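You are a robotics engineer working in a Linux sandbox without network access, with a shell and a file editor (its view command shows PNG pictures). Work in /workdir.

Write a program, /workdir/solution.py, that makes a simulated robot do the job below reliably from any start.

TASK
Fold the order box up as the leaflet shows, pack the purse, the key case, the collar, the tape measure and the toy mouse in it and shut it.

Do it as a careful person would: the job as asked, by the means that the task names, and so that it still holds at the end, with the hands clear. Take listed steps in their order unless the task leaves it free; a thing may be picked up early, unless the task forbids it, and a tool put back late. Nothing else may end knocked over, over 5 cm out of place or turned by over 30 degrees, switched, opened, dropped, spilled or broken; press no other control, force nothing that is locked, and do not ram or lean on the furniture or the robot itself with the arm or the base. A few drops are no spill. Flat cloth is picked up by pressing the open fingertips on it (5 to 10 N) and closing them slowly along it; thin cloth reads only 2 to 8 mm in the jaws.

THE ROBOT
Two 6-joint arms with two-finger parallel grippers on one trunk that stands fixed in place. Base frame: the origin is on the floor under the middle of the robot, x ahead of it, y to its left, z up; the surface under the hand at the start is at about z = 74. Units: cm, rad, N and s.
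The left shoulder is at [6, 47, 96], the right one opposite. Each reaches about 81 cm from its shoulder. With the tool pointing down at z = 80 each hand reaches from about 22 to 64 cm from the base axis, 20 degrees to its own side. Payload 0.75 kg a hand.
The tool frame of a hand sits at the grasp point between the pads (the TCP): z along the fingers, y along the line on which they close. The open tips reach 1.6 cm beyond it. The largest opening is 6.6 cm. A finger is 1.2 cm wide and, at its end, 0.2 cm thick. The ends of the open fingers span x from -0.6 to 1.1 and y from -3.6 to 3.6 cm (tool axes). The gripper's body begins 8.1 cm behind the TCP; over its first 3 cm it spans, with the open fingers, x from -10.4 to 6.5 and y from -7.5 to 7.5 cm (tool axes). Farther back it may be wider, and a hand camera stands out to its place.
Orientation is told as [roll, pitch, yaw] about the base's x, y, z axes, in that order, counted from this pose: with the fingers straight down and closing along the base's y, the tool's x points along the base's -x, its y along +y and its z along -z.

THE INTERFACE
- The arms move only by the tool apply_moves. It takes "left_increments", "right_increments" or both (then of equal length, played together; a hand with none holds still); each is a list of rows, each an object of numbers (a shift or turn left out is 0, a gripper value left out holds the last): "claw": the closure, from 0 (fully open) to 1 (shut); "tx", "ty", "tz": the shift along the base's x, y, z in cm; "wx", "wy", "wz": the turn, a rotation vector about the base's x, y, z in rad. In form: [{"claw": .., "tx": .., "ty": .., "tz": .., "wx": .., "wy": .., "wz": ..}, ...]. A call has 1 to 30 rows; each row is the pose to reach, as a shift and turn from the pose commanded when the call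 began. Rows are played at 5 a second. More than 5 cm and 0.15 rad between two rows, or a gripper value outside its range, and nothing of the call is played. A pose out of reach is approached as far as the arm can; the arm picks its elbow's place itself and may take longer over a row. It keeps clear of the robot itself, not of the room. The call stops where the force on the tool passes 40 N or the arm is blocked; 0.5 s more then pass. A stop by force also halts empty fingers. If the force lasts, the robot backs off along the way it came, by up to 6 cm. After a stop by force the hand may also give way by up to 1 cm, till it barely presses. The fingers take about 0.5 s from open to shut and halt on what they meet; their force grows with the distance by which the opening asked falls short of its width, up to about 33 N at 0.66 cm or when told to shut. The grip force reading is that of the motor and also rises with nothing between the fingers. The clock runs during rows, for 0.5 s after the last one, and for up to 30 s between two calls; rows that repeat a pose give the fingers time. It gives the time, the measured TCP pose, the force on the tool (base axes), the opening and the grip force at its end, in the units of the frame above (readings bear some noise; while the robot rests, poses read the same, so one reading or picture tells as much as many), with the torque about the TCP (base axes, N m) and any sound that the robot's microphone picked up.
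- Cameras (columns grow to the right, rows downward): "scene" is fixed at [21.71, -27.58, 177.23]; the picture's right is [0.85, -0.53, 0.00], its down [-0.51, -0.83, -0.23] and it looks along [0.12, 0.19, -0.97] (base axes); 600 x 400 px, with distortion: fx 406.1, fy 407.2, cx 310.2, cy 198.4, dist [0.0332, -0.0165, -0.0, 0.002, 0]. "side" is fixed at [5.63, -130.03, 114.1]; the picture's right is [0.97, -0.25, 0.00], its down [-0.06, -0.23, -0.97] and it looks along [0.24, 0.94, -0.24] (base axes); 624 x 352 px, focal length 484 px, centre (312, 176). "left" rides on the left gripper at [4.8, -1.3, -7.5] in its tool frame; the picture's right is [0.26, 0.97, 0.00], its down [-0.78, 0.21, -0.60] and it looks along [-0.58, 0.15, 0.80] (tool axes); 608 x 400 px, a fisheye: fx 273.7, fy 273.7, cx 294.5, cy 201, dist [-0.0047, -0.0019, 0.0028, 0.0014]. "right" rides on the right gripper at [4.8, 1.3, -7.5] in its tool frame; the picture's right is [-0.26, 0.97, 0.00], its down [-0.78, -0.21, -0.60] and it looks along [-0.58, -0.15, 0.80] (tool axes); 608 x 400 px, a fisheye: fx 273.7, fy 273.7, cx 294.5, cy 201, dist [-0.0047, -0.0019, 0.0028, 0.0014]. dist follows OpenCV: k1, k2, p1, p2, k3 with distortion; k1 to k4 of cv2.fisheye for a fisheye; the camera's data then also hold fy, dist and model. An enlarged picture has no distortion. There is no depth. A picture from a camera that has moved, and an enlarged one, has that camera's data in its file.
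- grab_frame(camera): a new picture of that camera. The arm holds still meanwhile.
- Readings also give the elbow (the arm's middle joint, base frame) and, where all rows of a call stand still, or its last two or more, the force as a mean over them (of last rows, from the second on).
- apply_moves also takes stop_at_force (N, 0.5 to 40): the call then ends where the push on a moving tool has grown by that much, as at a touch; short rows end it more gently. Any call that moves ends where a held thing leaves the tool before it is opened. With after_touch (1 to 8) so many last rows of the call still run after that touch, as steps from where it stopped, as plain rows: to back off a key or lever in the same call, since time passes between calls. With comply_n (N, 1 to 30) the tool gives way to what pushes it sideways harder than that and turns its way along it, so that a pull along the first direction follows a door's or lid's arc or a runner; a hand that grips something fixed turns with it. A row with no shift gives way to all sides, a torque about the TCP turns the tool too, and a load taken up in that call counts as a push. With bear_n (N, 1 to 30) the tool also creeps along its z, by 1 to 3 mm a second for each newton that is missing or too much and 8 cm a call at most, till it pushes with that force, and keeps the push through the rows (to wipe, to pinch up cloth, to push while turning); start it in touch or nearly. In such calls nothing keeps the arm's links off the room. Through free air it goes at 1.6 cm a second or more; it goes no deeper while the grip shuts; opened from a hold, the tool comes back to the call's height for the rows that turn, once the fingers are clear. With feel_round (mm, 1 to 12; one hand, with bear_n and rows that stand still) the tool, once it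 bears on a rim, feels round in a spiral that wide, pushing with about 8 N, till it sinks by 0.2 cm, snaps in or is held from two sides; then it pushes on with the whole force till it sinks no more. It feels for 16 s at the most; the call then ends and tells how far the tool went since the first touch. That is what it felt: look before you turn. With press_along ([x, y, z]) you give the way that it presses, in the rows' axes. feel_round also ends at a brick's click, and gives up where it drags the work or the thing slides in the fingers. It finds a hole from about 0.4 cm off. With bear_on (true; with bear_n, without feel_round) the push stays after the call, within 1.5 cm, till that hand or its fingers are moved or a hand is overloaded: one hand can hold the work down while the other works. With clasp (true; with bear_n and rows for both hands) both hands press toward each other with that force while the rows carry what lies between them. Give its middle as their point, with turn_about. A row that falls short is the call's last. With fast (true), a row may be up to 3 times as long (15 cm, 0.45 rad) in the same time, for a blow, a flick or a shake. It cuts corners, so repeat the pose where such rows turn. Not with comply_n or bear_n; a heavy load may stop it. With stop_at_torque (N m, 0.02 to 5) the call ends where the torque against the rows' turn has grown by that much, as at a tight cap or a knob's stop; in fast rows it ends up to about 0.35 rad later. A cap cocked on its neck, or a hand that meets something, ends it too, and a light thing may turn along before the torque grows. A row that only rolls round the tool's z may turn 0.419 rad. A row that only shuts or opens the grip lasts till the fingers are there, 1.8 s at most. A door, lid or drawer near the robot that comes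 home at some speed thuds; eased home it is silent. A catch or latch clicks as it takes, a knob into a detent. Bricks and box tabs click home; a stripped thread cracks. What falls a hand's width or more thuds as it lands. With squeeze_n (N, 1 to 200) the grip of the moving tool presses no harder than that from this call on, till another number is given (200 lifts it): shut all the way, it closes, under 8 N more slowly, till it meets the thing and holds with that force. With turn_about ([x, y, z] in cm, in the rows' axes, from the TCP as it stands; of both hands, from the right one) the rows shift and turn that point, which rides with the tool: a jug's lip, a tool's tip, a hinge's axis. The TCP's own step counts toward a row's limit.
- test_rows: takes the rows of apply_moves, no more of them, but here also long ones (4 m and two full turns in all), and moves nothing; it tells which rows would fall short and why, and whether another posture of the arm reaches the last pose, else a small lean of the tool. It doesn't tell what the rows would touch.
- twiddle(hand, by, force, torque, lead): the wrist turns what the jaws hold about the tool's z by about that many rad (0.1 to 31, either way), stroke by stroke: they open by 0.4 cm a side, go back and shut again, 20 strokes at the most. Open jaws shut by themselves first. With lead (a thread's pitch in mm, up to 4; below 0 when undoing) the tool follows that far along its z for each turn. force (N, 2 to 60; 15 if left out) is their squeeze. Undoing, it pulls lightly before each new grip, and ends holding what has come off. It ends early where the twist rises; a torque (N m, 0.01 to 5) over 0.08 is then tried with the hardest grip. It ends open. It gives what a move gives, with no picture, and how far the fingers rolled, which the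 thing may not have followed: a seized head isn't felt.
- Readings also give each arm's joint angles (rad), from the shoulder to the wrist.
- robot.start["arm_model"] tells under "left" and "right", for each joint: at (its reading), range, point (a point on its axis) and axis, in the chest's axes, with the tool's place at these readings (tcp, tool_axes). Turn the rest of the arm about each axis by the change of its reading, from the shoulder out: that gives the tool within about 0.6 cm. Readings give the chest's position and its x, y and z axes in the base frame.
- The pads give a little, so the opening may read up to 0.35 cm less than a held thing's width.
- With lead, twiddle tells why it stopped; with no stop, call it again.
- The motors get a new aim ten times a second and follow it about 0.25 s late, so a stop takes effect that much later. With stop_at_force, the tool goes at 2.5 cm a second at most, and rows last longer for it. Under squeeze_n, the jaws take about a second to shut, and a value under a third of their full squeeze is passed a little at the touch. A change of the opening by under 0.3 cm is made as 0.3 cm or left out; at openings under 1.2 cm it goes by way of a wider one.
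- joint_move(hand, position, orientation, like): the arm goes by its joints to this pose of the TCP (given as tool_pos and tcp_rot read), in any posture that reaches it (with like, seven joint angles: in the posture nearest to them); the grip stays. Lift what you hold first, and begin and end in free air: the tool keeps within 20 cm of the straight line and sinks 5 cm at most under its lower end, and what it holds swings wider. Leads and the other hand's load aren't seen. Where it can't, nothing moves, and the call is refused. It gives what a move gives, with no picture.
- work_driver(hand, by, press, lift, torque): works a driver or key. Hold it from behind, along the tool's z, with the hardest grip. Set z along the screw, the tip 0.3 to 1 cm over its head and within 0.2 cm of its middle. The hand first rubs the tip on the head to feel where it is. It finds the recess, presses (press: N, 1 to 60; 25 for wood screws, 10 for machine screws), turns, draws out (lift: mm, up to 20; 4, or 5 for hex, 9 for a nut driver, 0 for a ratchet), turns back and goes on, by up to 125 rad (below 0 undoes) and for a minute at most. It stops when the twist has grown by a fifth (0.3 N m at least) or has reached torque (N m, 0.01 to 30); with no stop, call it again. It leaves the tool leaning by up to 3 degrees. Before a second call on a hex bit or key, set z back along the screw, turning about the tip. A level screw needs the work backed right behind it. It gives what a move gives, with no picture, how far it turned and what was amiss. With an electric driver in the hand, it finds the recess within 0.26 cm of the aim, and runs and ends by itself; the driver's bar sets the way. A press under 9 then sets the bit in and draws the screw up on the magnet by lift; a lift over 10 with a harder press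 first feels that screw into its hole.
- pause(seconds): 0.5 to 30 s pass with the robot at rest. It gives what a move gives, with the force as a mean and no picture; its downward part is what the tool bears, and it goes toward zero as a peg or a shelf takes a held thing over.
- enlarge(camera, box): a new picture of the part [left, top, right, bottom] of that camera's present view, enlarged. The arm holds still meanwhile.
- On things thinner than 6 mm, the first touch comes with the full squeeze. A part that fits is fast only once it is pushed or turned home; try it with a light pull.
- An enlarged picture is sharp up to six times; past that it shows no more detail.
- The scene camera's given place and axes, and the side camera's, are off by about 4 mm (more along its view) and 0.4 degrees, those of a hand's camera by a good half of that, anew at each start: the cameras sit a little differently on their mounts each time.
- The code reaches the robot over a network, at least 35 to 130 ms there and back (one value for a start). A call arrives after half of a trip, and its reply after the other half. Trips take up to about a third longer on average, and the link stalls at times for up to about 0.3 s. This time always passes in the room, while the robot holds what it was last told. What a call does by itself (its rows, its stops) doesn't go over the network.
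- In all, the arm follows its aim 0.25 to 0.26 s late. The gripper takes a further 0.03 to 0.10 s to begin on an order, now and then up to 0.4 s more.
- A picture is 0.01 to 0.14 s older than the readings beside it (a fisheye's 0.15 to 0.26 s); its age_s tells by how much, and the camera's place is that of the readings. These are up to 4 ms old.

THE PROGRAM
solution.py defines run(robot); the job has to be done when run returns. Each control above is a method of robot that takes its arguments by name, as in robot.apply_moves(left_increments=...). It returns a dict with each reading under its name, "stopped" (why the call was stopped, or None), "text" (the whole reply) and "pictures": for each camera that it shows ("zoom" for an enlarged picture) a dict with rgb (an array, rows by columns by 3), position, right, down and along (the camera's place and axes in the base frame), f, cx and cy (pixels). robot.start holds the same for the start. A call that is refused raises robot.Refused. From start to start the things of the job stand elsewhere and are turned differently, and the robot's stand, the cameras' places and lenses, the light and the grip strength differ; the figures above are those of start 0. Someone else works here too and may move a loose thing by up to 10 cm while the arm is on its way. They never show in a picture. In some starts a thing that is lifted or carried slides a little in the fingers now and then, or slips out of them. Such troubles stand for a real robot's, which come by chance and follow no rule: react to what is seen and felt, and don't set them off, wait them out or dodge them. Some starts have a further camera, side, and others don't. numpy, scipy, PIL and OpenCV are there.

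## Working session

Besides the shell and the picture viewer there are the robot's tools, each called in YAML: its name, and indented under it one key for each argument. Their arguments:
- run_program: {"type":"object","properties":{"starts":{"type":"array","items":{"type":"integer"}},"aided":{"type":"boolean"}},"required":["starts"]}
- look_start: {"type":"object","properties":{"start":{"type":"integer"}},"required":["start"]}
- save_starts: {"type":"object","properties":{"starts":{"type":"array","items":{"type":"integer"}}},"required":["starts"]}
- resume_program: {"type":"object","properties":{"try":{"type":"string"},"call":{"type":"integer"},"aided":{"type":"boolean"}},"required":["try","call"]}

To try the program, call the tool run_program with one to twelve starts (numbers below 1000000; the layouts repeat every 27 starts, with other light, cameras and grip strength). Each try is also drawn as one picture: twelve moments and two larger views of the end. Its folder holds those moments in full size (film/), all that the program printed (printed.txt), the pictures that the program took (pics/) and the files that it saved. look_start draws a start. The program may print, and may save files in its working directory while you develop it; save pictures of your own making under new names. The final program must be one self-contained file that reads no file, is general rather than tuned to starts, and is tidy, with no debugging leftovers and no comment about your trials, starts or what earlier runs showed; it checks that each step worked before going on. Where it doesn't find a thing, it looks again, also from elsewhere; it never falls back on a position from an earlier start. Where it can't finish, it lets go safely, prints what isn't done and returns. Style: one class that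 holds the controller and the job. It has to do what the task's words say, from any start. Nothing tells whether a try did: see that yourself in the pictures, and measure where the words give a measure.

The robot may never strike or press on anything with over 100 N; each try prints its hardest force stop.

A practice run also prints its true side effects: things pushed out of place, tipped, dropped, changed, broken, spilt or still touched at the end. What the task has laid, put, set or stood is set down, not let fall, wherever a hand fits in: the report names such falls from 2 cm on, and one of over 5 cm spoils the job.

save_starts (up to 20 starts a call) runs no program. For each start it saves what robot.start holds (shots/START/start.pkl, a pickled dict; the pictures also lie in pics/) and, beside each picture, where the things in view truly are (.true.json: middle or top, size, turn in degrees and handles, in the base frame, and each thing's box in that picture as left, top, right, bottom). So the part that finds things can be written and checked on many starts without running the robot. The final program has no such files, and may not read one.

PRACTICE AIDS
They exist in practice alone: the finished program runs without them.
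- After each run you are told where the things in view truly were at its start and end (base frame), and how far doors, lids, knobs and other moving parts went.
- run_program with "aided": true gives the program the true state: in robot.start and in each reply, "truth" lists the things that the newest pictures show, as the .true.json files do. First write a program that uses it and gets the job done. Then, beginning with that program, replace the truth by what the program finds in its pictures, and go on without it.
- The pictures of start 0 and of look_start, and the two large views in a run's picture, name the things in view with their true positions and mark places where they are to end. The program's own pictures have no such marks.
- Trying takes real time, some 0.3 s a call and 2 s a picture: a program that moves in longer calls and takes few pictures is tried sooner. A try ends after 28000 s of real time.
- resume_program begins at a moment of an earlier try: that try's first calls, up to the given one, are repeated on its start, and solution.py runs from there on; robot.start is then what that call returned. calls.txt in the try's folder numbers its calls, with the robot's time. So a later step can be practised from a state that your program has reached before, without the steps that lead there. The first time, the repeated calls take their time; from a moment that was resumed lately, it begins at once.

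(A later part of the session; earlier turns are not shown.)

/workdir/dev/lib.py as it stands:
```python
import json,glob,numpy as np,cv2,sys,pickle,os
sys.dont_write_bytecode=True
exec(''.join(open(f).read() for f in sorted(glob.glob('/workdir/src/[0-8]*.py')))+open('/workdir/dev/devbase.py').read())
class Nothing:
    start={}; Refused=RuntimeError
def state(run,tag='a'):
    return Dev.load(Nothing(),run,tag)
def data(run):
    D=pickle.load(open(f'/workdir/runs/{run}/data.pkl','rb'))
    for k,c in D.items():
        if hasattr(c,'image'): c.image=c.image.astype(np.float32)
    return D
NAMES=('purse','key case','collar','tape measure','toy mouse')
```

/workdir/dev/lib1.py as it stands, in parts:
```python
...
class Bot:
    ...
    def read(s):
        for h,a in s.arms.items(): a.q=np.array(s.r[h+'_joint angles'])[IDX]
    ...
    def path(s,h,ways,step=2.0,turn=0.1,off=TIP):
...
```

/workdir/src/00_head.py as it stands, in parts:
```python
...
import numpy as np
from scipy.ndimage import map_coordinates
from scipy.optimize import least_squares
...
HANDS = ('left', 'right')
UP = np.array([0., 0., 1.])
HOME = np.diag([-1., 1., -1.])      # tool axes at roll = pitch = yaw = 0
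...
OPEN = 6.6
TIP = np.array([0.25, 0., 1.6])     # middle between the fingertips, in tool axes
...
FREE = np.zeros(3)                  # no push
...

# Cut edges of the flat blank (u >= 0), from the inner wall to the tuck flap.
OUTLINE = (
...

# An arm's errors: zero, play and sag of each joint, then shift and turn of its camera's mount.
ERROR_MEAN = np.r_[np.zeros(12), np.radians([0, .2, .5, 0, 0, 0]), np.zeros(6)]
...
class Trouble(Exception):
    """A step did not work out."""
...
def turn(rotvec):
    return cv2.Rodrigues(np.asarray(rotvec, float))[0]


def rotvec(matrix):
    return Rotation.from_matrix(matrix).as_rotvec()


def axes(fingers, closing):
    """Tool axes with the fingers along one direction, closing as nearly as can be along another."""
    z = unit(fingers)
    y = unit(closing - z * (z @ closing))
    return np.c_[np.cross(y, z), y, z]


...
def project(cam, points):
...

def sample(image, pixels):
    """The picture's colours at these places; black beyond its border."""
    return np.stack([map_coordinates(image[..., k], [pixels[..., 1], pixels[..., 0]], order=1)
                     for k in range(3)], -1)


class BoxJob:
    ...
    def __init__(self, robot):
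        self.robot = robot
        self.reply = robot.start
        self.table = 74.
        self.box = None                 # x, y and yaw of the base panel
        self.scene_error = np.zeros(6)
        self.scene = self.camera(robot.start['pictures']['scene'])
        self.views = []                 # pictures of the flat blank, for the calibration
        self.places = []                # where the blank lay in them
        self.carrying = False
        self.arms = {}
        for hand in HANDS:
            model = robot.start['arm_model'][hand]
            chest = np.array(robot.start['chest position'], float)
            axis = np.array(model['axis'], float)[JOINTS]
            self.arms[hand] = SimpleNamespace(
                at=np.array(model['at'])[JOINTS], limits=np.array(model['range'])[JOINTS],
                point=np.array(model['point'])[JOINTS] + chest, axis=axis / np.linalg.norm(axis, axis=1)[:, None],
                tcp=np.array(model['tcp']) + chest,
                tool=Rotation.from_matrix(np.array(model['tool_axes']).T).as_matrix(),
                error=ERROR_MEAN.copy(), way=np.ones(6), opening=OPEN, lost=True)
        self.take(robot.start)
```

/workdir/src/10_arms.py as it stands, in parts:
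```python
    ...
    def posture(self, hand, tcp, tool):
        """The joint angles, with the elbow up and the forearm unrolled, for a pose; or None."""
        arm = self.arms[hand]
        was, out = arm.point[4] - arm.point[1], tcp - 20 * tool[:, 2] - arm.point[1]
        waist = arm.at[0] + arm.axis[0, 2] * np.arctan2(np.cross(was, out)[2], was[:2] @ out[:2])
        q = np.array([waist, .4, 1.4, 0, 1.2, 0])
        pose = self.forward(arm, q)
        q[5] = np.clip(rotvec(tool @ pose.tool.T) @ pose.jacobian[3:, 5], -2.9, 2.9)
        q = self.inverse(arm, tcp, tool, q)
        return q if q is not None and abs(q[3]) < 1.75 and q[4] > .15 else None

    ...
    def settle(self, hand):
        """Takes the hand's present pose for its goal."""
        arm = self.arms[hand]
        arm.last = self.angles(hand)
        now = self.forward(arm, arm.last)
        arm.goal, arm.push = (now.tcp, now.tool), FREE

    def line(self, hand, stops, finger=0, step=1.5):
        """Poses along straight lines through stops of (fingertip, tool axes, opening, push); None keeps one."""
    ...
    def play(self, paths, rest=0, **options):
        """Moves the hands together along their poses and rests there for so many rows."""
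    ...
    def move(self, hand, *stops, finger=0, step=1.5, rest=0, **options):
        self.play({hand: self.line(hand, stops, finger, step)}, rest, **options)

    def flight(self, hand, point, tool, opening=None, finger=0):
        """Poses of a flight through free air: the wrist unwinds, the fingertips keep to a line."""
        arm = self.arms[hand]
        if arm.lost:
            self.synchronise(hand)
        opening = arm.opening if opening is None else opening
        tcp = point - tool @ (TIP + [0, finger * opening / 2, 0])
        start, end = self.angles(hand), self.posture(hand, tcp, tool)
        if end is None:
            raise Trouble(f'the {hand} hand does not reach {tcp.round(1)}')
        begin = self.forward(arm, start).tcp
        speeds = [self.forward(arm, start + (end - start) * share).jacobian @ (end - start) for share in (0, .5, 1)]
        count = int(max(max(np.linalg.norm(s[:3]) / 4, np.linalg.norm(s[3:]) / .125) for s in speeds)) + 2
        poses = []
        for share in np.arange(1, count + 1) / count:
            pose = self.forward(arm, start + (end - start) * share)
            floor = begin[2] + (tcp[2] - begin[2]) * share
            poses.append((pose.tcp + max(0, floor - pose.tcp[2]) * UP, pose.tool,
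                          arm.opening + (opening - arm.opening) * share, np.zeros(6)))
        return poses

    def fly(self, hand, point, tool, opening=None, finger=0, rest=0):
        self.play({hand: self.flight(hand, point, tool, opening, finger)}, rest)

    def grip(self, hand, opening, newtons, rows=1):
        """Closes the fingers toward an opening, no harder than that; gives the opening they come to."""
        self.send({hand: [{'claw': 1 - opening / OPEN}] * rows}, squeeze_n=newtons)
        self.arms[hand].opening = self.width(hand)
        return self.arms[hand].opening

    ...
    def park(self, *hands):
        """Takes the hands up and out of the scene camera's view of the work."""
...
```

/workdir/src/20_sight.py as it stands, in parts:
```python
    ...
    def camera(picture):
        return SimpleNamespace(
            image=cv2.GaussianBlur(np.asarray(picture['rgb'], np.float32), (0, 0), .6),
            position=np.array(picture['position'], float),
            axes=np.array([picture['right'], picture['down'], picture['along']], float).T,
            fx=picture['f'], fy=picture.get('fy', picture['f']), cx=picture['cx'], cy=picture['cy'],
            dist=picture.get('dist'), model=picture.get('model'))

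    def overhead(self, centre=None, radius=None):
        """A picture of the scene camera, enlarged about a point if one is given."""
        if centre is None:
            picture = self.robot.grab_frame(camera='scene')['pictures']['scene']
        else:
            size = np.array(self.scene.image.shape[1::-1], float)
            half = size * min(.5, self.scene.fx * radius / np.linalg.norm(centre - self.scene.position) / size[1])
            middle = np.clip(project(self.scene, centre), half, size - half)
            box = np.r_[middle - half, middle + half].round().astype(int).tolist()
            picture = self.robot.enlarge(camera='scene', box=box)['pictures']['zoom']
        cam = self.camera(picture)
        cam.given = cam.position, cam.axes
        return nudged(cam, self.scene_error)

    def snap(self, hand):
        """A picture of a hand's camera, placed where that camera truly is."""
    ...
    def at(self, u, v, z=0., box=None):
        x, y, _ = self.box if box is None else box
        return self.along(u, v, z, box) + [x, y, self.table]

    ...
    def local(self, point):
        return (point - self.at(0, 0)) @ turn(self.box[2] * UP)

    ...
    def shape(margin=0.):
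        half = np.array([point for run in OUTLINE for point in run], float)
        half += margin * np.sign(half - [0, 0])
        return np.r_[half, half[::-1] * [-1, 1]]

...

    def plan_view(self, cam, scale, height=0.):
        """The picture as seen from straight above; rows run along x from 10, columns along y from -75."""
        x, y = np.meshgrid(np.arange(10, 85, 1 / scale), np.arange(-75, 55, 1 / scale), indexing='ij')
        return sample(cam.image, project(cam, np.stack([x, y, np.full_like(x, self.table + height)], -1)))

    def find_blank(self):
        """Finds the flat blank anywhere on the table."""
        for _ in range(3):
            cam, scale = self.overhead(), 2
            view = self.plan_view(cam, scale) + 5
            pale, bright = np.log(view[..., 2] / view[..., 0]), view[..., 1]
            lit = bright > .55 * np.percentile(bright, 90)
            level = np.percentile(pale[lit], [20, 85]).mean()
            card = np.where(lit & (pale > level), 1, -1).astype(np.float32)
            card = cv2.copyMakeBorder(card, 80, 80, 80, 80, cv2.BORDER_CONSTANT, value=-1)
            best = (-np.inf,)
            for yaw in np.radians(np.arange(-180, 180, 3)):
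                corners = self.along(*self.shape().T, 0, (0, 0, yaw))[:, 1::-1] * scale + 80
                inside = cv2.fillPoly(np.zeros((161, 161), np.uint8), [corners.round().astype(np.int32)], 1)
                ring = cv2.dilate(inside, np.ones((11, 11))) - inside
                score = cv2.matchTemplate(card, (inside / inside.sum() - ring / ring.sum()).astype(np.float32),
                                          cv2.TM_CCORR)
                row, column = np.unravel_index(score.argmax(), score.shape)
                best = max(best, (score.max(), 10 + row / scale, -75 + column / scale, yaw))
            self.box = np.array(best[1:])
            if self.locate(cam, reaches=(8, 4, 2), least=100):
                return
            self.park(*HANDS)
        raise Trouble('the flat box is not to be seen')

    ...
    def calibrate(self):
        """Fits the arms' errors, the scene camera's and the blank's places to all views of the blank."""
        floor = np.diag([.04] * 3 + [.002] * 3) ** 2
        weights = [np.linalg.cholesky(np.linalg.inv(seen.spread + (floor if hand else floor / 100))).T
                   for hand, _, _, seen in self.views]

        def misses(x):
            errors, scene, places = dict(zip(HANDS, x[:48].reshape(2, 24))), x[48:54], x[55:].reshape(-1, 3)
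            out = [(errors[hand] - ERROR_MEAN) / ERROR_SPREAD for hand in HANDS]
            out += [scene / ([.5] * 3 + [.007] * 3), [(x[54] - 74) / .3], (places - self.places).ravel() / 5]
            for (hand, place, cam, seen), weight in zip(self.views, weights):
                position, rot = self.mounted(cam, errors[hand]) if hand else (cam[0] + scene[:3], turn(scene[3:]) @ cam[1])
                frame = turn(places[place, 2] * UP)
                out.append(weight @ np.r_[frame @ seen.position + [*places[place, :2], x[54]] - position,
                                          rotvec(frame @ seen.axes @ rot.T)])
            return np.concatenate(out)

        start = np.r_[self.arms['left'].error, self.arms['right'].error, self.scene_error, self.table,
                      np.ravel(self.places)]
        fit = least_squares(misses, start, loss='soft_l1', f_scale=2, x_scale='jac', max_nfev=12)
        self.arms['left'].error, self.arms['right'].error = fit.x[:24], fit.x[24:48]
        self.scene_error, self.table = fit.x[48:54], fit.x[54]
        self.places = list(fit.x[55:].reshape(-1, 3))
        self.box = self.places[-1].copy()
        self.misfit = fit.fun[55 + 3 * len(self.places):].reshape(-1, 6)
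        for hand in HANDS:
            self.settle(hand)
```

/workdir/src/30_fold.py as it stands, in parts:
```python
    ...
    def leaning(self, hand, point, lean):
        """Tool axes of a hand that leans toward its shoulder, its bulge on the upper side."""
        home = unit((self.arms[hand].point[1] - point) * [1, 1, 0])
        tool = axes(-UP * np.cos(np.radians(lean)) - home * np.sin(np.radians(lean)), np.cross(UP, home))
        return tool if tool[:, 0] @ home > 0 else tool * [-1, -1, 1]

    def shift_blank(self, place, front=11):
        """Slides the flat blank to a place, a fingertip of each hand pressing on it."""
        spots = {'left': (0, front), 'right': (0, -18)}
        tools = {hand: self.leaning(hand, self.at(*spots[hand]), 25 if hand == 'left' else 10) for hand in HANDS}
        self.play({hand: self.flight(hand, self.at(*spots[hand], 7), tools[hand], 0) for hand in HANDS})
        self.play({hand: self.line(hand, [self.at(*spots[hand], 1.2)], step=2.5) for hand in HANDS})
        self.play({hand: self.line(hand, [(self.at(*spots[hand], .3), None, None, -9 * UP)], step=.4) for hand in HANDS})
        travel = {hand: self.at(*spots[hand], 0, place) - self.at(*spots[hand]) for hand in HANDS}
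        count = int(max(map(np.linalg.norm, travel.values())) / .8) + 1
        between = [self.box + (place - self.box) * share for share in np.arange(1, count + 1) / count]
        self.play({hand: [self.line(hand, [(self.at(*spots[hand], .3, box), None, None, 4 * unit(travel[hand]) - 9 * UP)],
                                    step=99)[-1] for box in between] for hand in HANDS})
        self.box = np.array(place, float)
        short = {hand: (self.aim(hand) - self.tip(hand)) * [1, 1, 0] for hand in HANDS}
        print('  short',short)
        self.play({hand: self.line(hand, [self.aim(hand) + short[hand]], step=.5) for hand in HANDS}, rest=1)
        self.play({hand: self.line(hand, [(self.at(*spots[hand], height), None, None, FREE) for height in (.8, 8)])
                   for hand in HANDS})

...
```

View /workdir/dev/v.png

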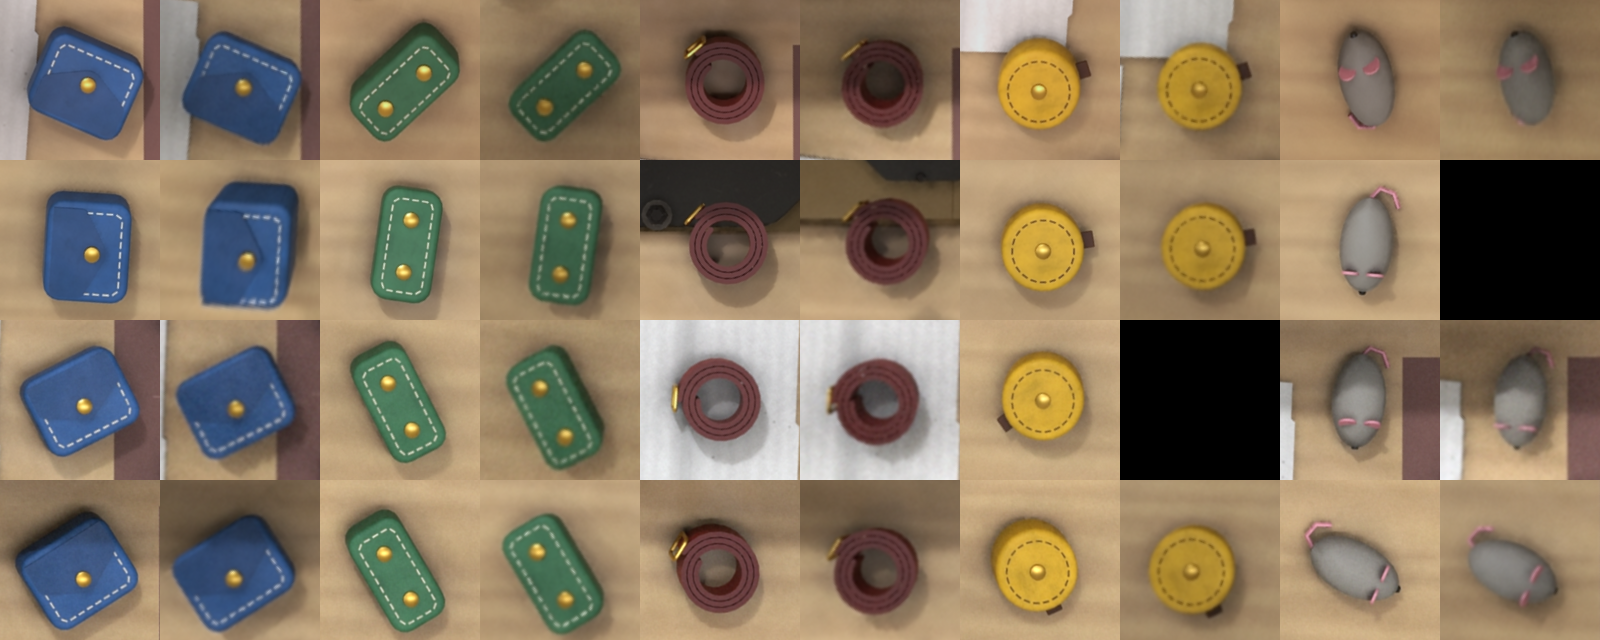

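```bash
cd /workdir && python3 - <<'E'
import re
s=open('src/00_head.py').read()
s=s.replace('''# An arm's errors''','''# Colours are log(red / green) and log(blue / green) against the white card.
WOOD, MAT = np.array([.17, -.27]), np.array([.33, 0.])
# The goods in the order of packing: size, roundness of the corners, colour and its spread, range of
# brightness, and their place in the box.
GOODS = {name: SimpleNamespace(size=size, corner=corner, colour=colour, spread=spread, light=light, slot=slot)
         for name, size, corner, colour, spread, light, slot in (
             ('toy mouse', (4.5, 2.6), 1.3, (.05, -.05), .1, (.33, .8), (0, 0)),
             ('key case', (5.6, 3.), .7, (-.44, -.29), .25, (.15, .8), (4.6, -3.4)),
             ('purse', (5., 4.2), .7, (-.33, .39), .28, (.15, .9), (-4.6, -3.2)),
             ('tape measure', (4.1, 4.1), 2.05, (.24, -1.05), .33, (.45, 1.3), (4.3, 3.)),
             ('collar', (4., 4.), 2., (.56, -.03), .16, (.12, .6), (-4.3, 3.)))}

# An arm's errors''')
s=s.replace('''        self.carrying = False
''','''        self.white = {}                 # the card's colour in each camera
        self.heights = None             # of what stands about, over the plan of the table
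        self.ground = None              # where that plan shows nothing but the table or the mat
        self.goods = {}                 # x, y and yaw of each
        self.carrying = False
''')
s=s.replace('''def sample(image''','''def plan(scale, low=(10, -75), high=(85, 55)):
    """A grid of points on the table's plan, so many to the centimetre; rows run along x."""
    return np.stack(np.meshgrid(*(np.arange(a, b, 1 / scale) for a, b in zip(low, high)), indexing='ij'), -1)


def sample(image''')
open('src/00_head.py','w').write(s)
s=open('src/20_sight.py').read()
s=s.replace('''        cam = self.camera(picture)
        cam.given = cam.position, cam.axes
''','''        cam = self.camera(picture)
        cam.hand, cam.given = None, (cam.position, cam.axes)
''')
s=s.replace('''    def plan_view(self, cam, scale, height=0.):
        """The picture as seen from straight above; rows run along x from 10, columns along y from -75."""
        x, y = np.meshgrid(np.arange(10, 85, 1 / scale), np.arange(-75, 55, 1 / scale), indexing='ij')
        return sample(cam.image, project(cam, np.stack([x, y, np.full_like(x, self.table + height)], -1)))
''','''    def plan_view(self, cam, grid, height=0.):
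        """The picture's colours at these points of the table's plan."""
        return sample(cam.image, project(cam, np.insert(grid, 2, self.table + height, -1))) + 4

    def balance(self, cam):
        """Notes the colour of the flat blank in this camera."""
        colours = self.plan_view(cam, self.at(*plan(1, (-13, -28), (13, 13)).reshape(-1, 2).T)[:, :2])
        self.white[cam.hand] = np.median(colours[colours[:, 1] > .75 * np.percentile(colours[:, 1], 95)], 0)

    def tints(self, cam, grid, height=0.):
        """Colour and brightness at these points of the table's plan."""
        rgb = self.plan_view(cam, grid, height) / self.white[cam.hand]
        return np.log(rgb[..., ::2] / rgb[..., 1:2]), rgb.max(-1)
''')
s=s.replace("view = self.plan_view(cam, scale) + 5","view = self.plan_view(cam, plan(scale))")
s=s.replace("fit = least_squares(misses, start, loss='soft_l1', f_scale=2, x_scale='jac', max_nfev=12)",
"""fit = least_squares(misses, start, x_scale='jac', max_nfev=10)
        fit = least_squares(misses, fit.x, loss='soft_l1', f_scale=2, x_scale='jac', max_nfev=15)""")
open('src/20_sight.py','w').write(s)
E
cat > /tmp/a.py <<'E'
exec(open('/workdir/dev/lib.py').read())
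rows=[]
for r in sorted(glob.glob('/workdir/runs/071*')):
    r=os.path.basename(r); D=data(r); j=state(r); j.white={}; c=D['full']; c.hand=None; j.balance(c)
    g=plan(3); t,l=j.tints(c,g); t=cv2.GaussianBlur(t,(0,0),.7)
    d=MAT-WOOD; s=np.clip((t-WOOD)@d/(d@d),0,1); off=np.linalg.norm(t-WOOD-s[...,None]*d,axis=-1)
    print(r,np.median(t[(s>.8)&(off<.12)],0),np.median(t[(s<.2)&(off<.12)],0))
    rgb=j.plan_view(c,g)/j.white[None]*220
    rows.append(np.hstack([x[::-1,::-1] for x in (rgb,np.repeat(off[...,None]*1000,3,-1),np.repeat((off[...,None]<.09)*255*(l[...,None]>.25),3,-1))]))
cv2.imwrite('/workdir/dev/v.png',np.vstack(rows)[...,::-1].clip(0,255).astype('u1'))
E
python3 /tmp/a.py
```

```text
071_start16 [ 0.35 -0.06] [ 0.21 -0.3 ]
071_start19 [ 0.31 -0.05] [ 0.16 -0.27]
071_start2 [ 0.3  -0.05] [ 0.17 -0.29]
071_start8 [ 0.3  -0.05] [ 0.17 -0.28]
```

View /workdir/dev/v.png

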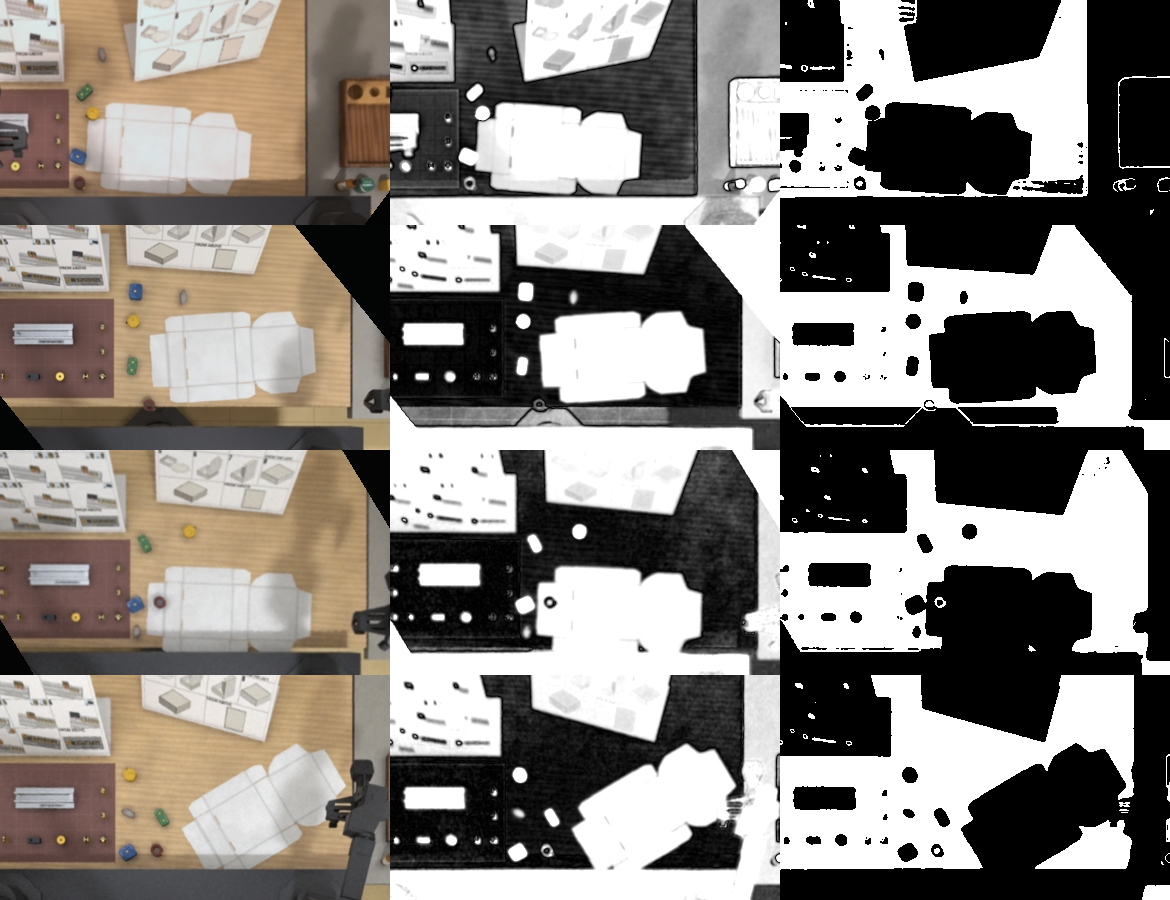

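```bash
cd /workdir && python3 - <<'E'
s=open('src/00_head.py').read()
s=s.replace("WOOD, MAT = np.array([.17, -.27]), np.array([.33, 0.])","WOOD, MAT = np.array([.18, -.28]), np.array([.32, -.05])")
s=s.replace("from scipy.ndimage import map_coordinates","from scipy import ndimage")
s=s.replace("np.stack([map_coordinates(","np.stack([ndimage.map_coordinates(")
s=s.replace('''        self.ground = None              # where that plan shows nothing but the table or the mat
''','''        self.mat = None                 # where that plan shows the mat
        self.standing = False           # whether the box's walls are up
''')
s=s.replace("import re\n","import itertools\nimport re\n")
open('src/00_head.py','w').write(s)
E
cat > src/25_goods.py <<'E'
    # ---------------------------------------------------------------- the goods

    def in_blank(self, grid, margin):
        """Which points of the plan lie on the flat blank or so near to it."""
        outline = self.at(*self.shape().T)[:, :2].astype(np.float32)
        return np.reshape([cv2.pointPolygonTest(outline, point, True) > -margin
                           for point in np.reshape(grid, (-1, 2)).tolist()], np.shape(grid)[:-1])

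    def map_table(self):
        """Notes how high things stand about the table, and finds the goods; the hands are parked."""
        cam, grid = self.overhead(), plan(2)
        self.balance(cam)
        tint, light = self.tints(cam, grid)
        share = np.clip((tint - WOOD) @ (MAT - WOOD) / ((MAT - WOOD) ** 2).sum(), 0, 1)
        foreign = np.linalg.norm(tint - WOOD - share[..., None] * (MAT - WOOD), axis=-1) > .12
        shade = np.dstack([tint, .25 * np.log(light)])
        spotted = np.linalg.norm(shade - ndimage.median_filter(shade, (11, 11, 1)), axis=-1) > .085
        bare = ~self.in_blank(grid, 1.5)
        bulky = ndimage.binary_opening(foreign & bare, np.ones((12, 12)))
        leaflets = ndimage.binary_opening(foreign & bare & (grid[..., 0] > 52), np.ones((17, 5)))
        self.heights = np.maximum(4.2 * bulky, np.minimum(27, np.maximum.accumulate(leaflets, 0).cumsum(0)))
        self.heights[grid[..., 0] < 18] = 8.5
        self.mat = ndimage.median_filter(share, 11) > .5
        self.find(*GOODS)
        for x, y, _ in self.goods.values():
            bare &= np.linalg.norm(grid - [x, y], axis=-1) > 3.8
        self.heights = np.maximum(self.heights, 2.5 * ndimage.binary_opening((foreign | spotted) & bare, np.ones((2, 2))))

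    @staticmethod
    def height_at(heights, points):
        return ndimage.map_coordinates(heights, np.moveaxis((points[..., :2] - [10, -75]) * 2, -1, 0),
                                       order=1, mode='nearest')

    def relief(self, name):
        """The heights over the plan of all but this good."""
        grid, heights = plan(2), self.heights.copy()
        for other, (x, y, yaw) in self.goods.items():
            if other != name:
                heights = np.maximum(heights, 2 * (self.outside(other, grid - [x, y], yaw) < .1))
        if self.standing:
            u, v, _ = np.moveaxis(self.local(np.insert(grid, 2, 0, -1)), -1, 0)
            walls = np.abs(np.maximum(np.abs(u) - 9.1, np.abs(v) - 8.2)) < .3
            heights = np.maximum(heights, np.where((np.abs(u) < 9.4) & (-30 < v) & (v < -8.4), -.7 * v - 2, 5.6 * walls))
        return heights

    @staticmethod
    def outside(name, offsets, yaw):
        """How far these offsets from a good's middle lie outside its outline."""
        good = GOODS[name]
        beyond = np.abs(offsets @ turn(yaw * UP)[:2, :2]) - np.array(good.size) / 2 + good.corner
        return np.linalg.norm(np.maximum(beyond, 0), axis=-1) + np.minimum(beyond.max(-1), 0) - good.corner

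    def spot(self, cam, name, middle, reach):
        """Seeks a good in a picture, that far round a point of the plan; True if it was found."""
        good, scale = GOODS[name], 4 if reach > 15 else 8
        grid = plan(scale, np.subtract(middle, reach + 4), np.add(middle, reach + 4))
        tint, light = self.tints(cam, grid, 1.)
        alike = np.clip(2.5 * (1 - np.linalg.norm(tint - good.colour, axis=-1) / good.spread), 0, 1)
        alike = (alike * (good.light[0] < light) * (light < good.light[1])).astype(np.float32)
        core = np.s_[4 * scale:-4 * scale, 4 * scale:-4 * scale]
        allowed = self.height_at(self.heights, grid[core]) < 8
        offsets, best = plan(scale, (-4, -4), (4.01, 4.01)), (.4, None)
        for yaw in np.radians(np.arange(0, 180 if good.size[0] > good.size[1] else 1, 24 / scale)):
            off = self.outside(name, offsets, yaw)
            inside, ring = (off < 0) & (off > (-.9 if name == 'collar' else -9)), (off > 0) & (off < 1)
            pattern = (inside / inside.sum() - ring / ring.sum()).astype(np.float32)
            score = cv2.matchTemplate(alike, pattern, cv2.TM_CCORR) * allowed
            if score.max() > best[0]:
                best = score.max(), np.r_[grid[core][score > .98 * score.max()].mean(0), yaw]
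        self.score = best[0]
        if best[1] is not None:
            self.goods[name] = best[1]
        return best[1] is not None

    def find(self, *names):
        """Finds goods anywhere on the table: from above, and failing that with the left hand's camera."""
        def pictures():
            yield self.overhead(np.array([46, 12, self.table]), 32)
            yield self.overhead()
            for x, y in ((54, 18), (34, 22), (46, 0), (34, -5), (48, 34), (44, -12)):
                point = np.array([x, y, self.table + 18])
                self.fly('left', point, self.leaning('left', point, 15) * [-1, -1, 1], OPEN, rest=2)
                yield self.snap('left')

        for cam in pictures():
            names = [name for name in names if not self.spot(cam, name, (47, 5), 36)]
            if not names:
                return
        raise Trouble(f'the {" and the ".join(names)} is not to be seen')

    def approach(self, hands, name, point, closings, height=.9, like=None):
        """The best way for a hand to be round a good at a point: clear of other things and within reach.

        closings are (direction, the good's width that way, cost); like is a lean to keep near to.
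        """
        heights, ways = ndimage.maximum_filter(self.relief(name), 3), []
        for (yaw, width, cost), lean, tilt, flip in itertools.product(
                closings, (0, 8, -8, 16, -16, 23, -23, 29, -29, 34, -34, 39, -39), (0, 7, -7), (0, np.pi)):
            tool = turn((yaw + flip - np.pi / 2) * UP) @ turn([np.radians(tilt), 0, 0]) @ turn([0, np.radians(lean), 0]) @ HOME
            opening = min(OPEN, width + (2 if like is None else 1))
            low = .3 + .6 * abs(tool[2, 0]) + width / 2 * abs(tool[2, 1])
            tip = np.r_[point[:2], self.table + height] + tool[:, 2] * (.9 - low) / -tool[2, 2]
            hull = tip + (np.r_[FINGERS + np.sign(FINGERS) * [0, opening / 2, 0], BODY] - TIP) @ tool.T
            room = self.height_at(heights, hull)
            clash = np.max(np.where(room > .5, room + .6, 0) + self.table - hull[:, 2], initial=0)
            clash += np.max(self.table + 2.2 - hull[len(FINGERS):, 2], initial=0)
            cost += abs(lean) + 3 * abs(tilt) + 25 * clash + (0 if like is None else 1.2 * abs(lean - like))
            for hand in hands:
                swing = np.linalg.norm(rotvec(tool @ self.arms[hand].goal[1].T))
                ways.append(SimpleNamespace(hand=hand, tip=tip, tool=tool, yaw=yaw, width=width, opening=opening, lean=lean,
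                                            clash=clash, cost=cost + 2 * swing + 40 * (hand == 'right')))
        for way in sorted(ways, key=lambda way: way.cost):
            postures = (self.posture(way.hand, way.tip - way.tool @ TIP - way.tool[:, 2] * back, way.tool) for back in (0, 8))
            if all(q is not None and q[2] > .42 and abs(q[5]) < 2.8 for q in postures):
                return way
        raise Trouble(f'no hand reaches the {name} at {np.round(point[:2])}')

    def pick(self, name):
        """Takes hold of a good, looking at it once more from close above; gives the way it is held."""
        length, width = GOODS[name].size
        for _ in range(4):
            was = self.goods[name]
            if name in ('purse', 'key case'):
                closings = [(was[2] + np.pi / 2, width, 0), (was[2], length, 8 if name == 'purse' else 45)]
            else:
                closings = [(was[2] + np.pi / 2 + off, np.hypot(width * np.cos(off), length * np.sin(off)),
                             12 * (length - width) * abs(off)) for off in np.radians(range(-90, 90, 15))]
            way = self.approach(HANDS, name, was, closings)
            self.make_way(way.hand)
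            self.fly(way.hand, way.tip - 8.5 * way.tool[:, 2], way.tool, OPEN, rest=2)
            if not self.spot(self.snap(way.hand), name, was[:2], 12):
                raise Trouble(f'the {name} has gone')
            shift, swing = np.r_[self.goods[name][:2] - was[:2], 0], (self.goods[name][2] - was[2] + np.pi / 2) % np.pi - np.pi / 2
            print('  pick',name,way.hand,'lean',way.lean,'w',round(way.width,1),'clash',round(way.clash,1),'shift',shift[:2],round(np.degrees(swing)),'score',round(self.score,2))
            if np.linalg.norm(shift) < .8 and abs(swing) < .15:
                break
        else:
            raise Trouble(f'the {name} does not keep its place')
        way.tip = way.tip + shift
        self.move(way.hand, (way.tip - 3 * way.tool[:, 2], None, way.opening), step=2)
        self.move(way.hand, way.tip, step=.8, rest=1)
        way.width, expected = self.grip(way.hand, 0, 14), way.width
        print('  width',way.width)
        if not min(expected, width) - .9 < way.width < expected + .8:
            raise Trouble(f'the {name} is not in the fingers')
        return way

    def make_way(self, hand):
        """Parks the other hand if it is near the work."""
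        other = HANDS[hand == 'left']
        if self.tip(other)[2] < self.table + 24:
            self.park(other)

    def set_down(self, name, held, point, closings):
        """Carries a held good to a point, no higher than need be, sets it down and sees that it lies there."""
        hand, heights = held.hand, ndimage.maximum_filter(self.relief(name), 17)
        way = self.approach([hand], name, point, [(yaw, held.width, 0) for yaw in closings], like=held.lean)
        pitch = abs(np.sin(np.radians(way.lean - held.lean)))
        track = np.linspace(held.tip, way.tip, 30)
        lift = (min(6.5, max(2, self.height_at(heights, track).max())) + 1 + 2.5 * pitch) * UP
        way.tip = way.tip + (.1 * self.in_blank(point[:2], 0) + pitch) * UP
        print('  put',name,np.round(point[:2],1),'lean',way.lean,'clash',round(way.clash,1),'lift',lift[2].round(1))
        self.carrying = True
        self.move(hand, held.tip + lift, step=1.2)
        self.play({hand: self.flight(hand, way.tip + lift, way.tool, step=2.5, straight=True)})
        self.move(hand, way.tip + 1.2 * UP, step=1.5)
        self.move(hand, (way.tip, None, None, -1.5 * UP), step=.5, rest=1)
        self.carrying = False
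        self.grip(hand, min(OPEN, held.width + 1.1), 200, 2)
        self.move(hand, (way.tip - 3 * way.tool[:, 2], None, None, FREE), way.tip - 6 * way.tool[:, 2],
                  (way.tip - 9 * way.tool[:, 2], None, OPEN), rest=2)
        if not self.spot(self.snap(hand), name, point[:2], 6):
            raise Trouble(f'the {name} is not where it was put')
        print('  lies',self.goods[name][:2]-point[:2],'score',round(self.score,2))

    def free_spot(self, name, hand):
        """A clear place for a good beside the work, or as near to that as the hand reaches."""
        grid = plan(2)
        x, y = np.moveaxis(grid, -1, 0)
        room = ndimage.distance_transform_edt(self.relief(name) < .5) / 2
        far = np.linalg.norm(grid - self.arms[hand].point[1, :2], axis=-1)
        cost = (20 * np.maximum(0, 4.2 - room) + 2 * np.maximum(0, 5.5 - room) + 5 * np.maximum(0, CLEAR_Y + 2.5 - y)
                + .15 * np.linalg.norm(grid - [48, 18], axis=-1) + .5 * np.maximum(0, far - 58)
                + (6 * ndimage.maximum_filter(self.mat, 11) if name == 'collar' else 0))
        if hand == 'left':
            cost += 30 * self.in_blank(grid, 3.5) * (not self.standing)
        cost[(far > 64) | (far < 30) | (x < 31)] = np.inf
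        return grid[np.unravel_index(cost.argmin(), cost.shape)]

    def bring(self, name, into_box):
        """Sees to it that a good lies in the box, or else out of the way of the folding."""
        def done():
            x, y, yaw = self.goods[name]
            if not into_box:
                return (y > CLEAR_Y or x > CLEAR_X) and not self.in_blank((x, y), 2.8)
            rim = plan(4, (-3, -3), (3, 3))
            u, v, _ = self.local(np.insert(rim[self.outside(name, rim, yaw) < 0] + [x, y], 2, 0, -1)).T
            return np.abs(u).max() < 8.1 and -8.2 < v.min() and v.max() < 7

        for _ in range(8):
            if done():
                return
            try:
                held = self.pick(name)
                if into_box and held.hand == 'left' and held.width < 5.2:
                    across = self.box[2] + (0 if name == 'toy mouse' else np.pi / 2)
                    self.set_down(name, held, self.at(*GOODS[name].slot), [across])
                else:
                    self.set_down(name, held, self.free_spot(name, held.hand), np.radians(range(0, 180, 20)))
            except Trouble as trouble:
                print('  TROUBLE',trouble)
                self.let_go()
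                self.find(name)
        if not done():
            raise Trouble(f'the {name} is not {"in the box" if into_box else "out of the way"}')

E
python3 - <<'E'
s=open('/workdir/src/00_head.py').read()
s=s.replace('''# Cut edges of the flat''','''# Points on the outside of the shut fingers and of the gripper's body, in tool axes.
FINGERS = np.array([(.25 + side * (.6 + .36 * min(back, 6.5)), finger * (.01 + out * (.2 + .36 * min(back, 6.5))), 1.6 - back)
                    for back in (0, .8, 1.6, 2.4, 3.5, 5, 6.5, 8) for side in (-1, 0, 1) for finger in (-1, 1)
                    for out in (0, 1)])
BODY = np.array([*itertools.product((-2.5, 2.5), (-7.5, -4, 0, 4, 7.5), (-8.1, -11)),
                 *itertools.product((-10.4, -6), (-3, 0, 3), (-9.5, -15)),
                 *itertools.product((4.5, 6.5), (-3, 0, 3), (-7.5, -11))])
CLEAR_X, CLEAR_Y = 64., 17.5        # the folding keeps to the near side and to the right of these

# Cut edges of the flat''')
open('/workdir/src/00_head.py','w').write(s)
s=open('/workdir/src/10_arms.py').read()
s=s.replace('''        was, out = arm.point[4] - arm.point[1], tcp - 20 * tool[:, 2] - arm.point[1]
''','''        was, out = arm.point[4] - arm.point[1], tcp - np.linalg.norm(arm.tcp - arm.point[4]) * tool[:, 2] - arm.point[1]
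        if np.linalg.norm(out) > np.linalg.norm(arm.point[[1, 4]] - arm.point[2], axis=1).sum() + 1:
            return None
''')
s=s.replace('''    def flight(self, hand, point, tool, opening=None, finger=0):
        """Poses of a flight through free air: the wrist unwinds, the fingertips keep to a line."""''','''    def flight(self, hand, point, tool, opening=None, finger=0, step=4.):
        """Poses of a flight through free air: the wrist unwinds, and the hand sinks no lower than a straight line."""''')
s=s.replace("np.linalg.norm(s[:3]) / 4,","np.linalg.norm(s[:3]) / step,")
s+='''
    def let_go(self):
        """Opens the fingers, draws the hands straight up and parks them."""
        self.carrying = False
        for hand in HANDS:
            arm = self.arms[hand]
            if self.tip(hand)[2] < self.table + 14:
                self.grip(hand, min(OPEN, self.width(hand) + 1), 200)
                self.settle(hand)
                self.move(hand, self.tip(hand) - 7 * arm.goal[1][:, 2])
        self.park(*HANDS)

'''
open('/workdir/src/10_arms.py','w').write(s)
s=open('/workdir/src/25_goods.py').read()
s=s.replace("step=2.5, straight=True","step=2.5")
open('/workdir/src/25_goods.py','w').write(s)
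E
cat > /tmp/a.py <<'E'
exec(open('/workdir/dev/lib.py').read())
import time
rows=[]
for r in sorted(glob.glob('/workdir/runs/071*')):
    r=os.path.basename(r); D=data(r); j=state(r); j.white={}; j.goods={}; j.standing=False
    for k,c in D.items():
        if hasattr(c,'image') and not hasattr(c,'hand'): c.hand=None
    j.overhead=lambda centre=None,radius=None: D['full'] if centre is None else D['area']
    j.balance([c for k,c in D.items() if k[0]=='survey' and k[1]=='left'][1])
    t=time.time(); j.map_table(); print(r,'t',time.time()-t)
    def rep(n): T=D['T0'][n]; g=j.goods.get(n); return '%5.2f %5.2f %4.0f s%.2f |'%(*(g[:2]-T['centre'][:2]),(np.degrees(g[2])-T['yaw']+90)%180-90,j.score) if g is not None else 'none |'
    for n in NAMES:
        s=f'{n:13s}'
        for k,m,re_ in (('full',(47,5),36),('area',(47,5),36),(('hand',n),D['T0'][n]['centre'][:2],12)):
            if k in D: j.goods.pop(n,0); j.spot(D[k],n,m,re_); s+=rep(n)
        print(s)
    j.find(*NAMES)
    g=plan(2); rgb=j.plan_view(D['full'],g)/j.white[None]*220; H=j.relief('')
    for n in NAMES:
        if n in j.goods:
            t=time.time(); p=j.free_spot(n,'left'); j.goods[n][:2]=p; cv2.circle(rgb,(int((p[1]+75)*2),int((p[0]-10)*2)),5,(255,0,0),1)
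    rows.append(cv2.resize(np.hstack([x[::-1,::-1] for x in (rgb,np.repeat(np.sqrt(H[...,None]/27)*255,3,-1))]),None,fx=2,fy=2,interpolation=0))
cv2.imwrite('/workdir/dev/v.png',np.vstack(rows)[...,::-1].clip(0,255).astype('u1'))
E
python3 /tmp/a.py
```

```text
071_start16 t 0.4755270481109619
purse         0.25  0.25   -6 s0.72 | 0.25  0.25    0 s0.86 | 0.42  0.08    0 s0.87 |
key case     none | 0.13  0.28   -1 s0.54 | 0.25  0.25   -1 s0.75 |
collar        0.00  0.25  -40 s0.48 | 0.12  0.25  -40 s0.78 | 0.25  0.12  -40 s0.83 |
tape measure  0.40  0.10   73 s0.84 | 0.32  0.02   73 s0.87 | 0.38  0.00   73 s0.94 |
toy mouse    -3.65 -18.50   63 s0.71 |-3.90 -18.50   63 s0.72 | 2.82 -3.05    0 s0.64 |
071_start19 t 0.46593499183654785
purse         0.55  0.43    4 s0.81 | 0.42  0.30    4 s0.90 | 0.31  0.38    1 s0.72 |
key case      0.33  0.27    8 s0.60 | 0.20  0.35    2 s0.73 | 0.25  0.25   -1 s0.78 |
collar       none | 0.25  0.30  -47 s0.50 | 0.12  0.37  -47 s0.88 |
tape measure  0.35  0.05   81 s0.83 | 0.35  0.05   81 s0.92 | 0.29  0.17   81 s0.94 |
toy mouse    13.90 11.12   71 s0.68 | 0.15  0.25   17 s0.72 |Traceback (most recent call last):
  File "/tmp/a.py", line 10, in <module>
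    t=time.time(); j.map_table(); print(r,'t',time.time()-t)
                   ~~~~~~~~~~~^^
  File "<string>", line 639, in map_table
  File "<string>", line 700, in find
  File "<string>", line 697, in pictures
  File "<string>", line 370, in fly
  File "<string>", line 357, in flight
Trouble: the left hand does not reach [53.4 18.3 93.5]
```

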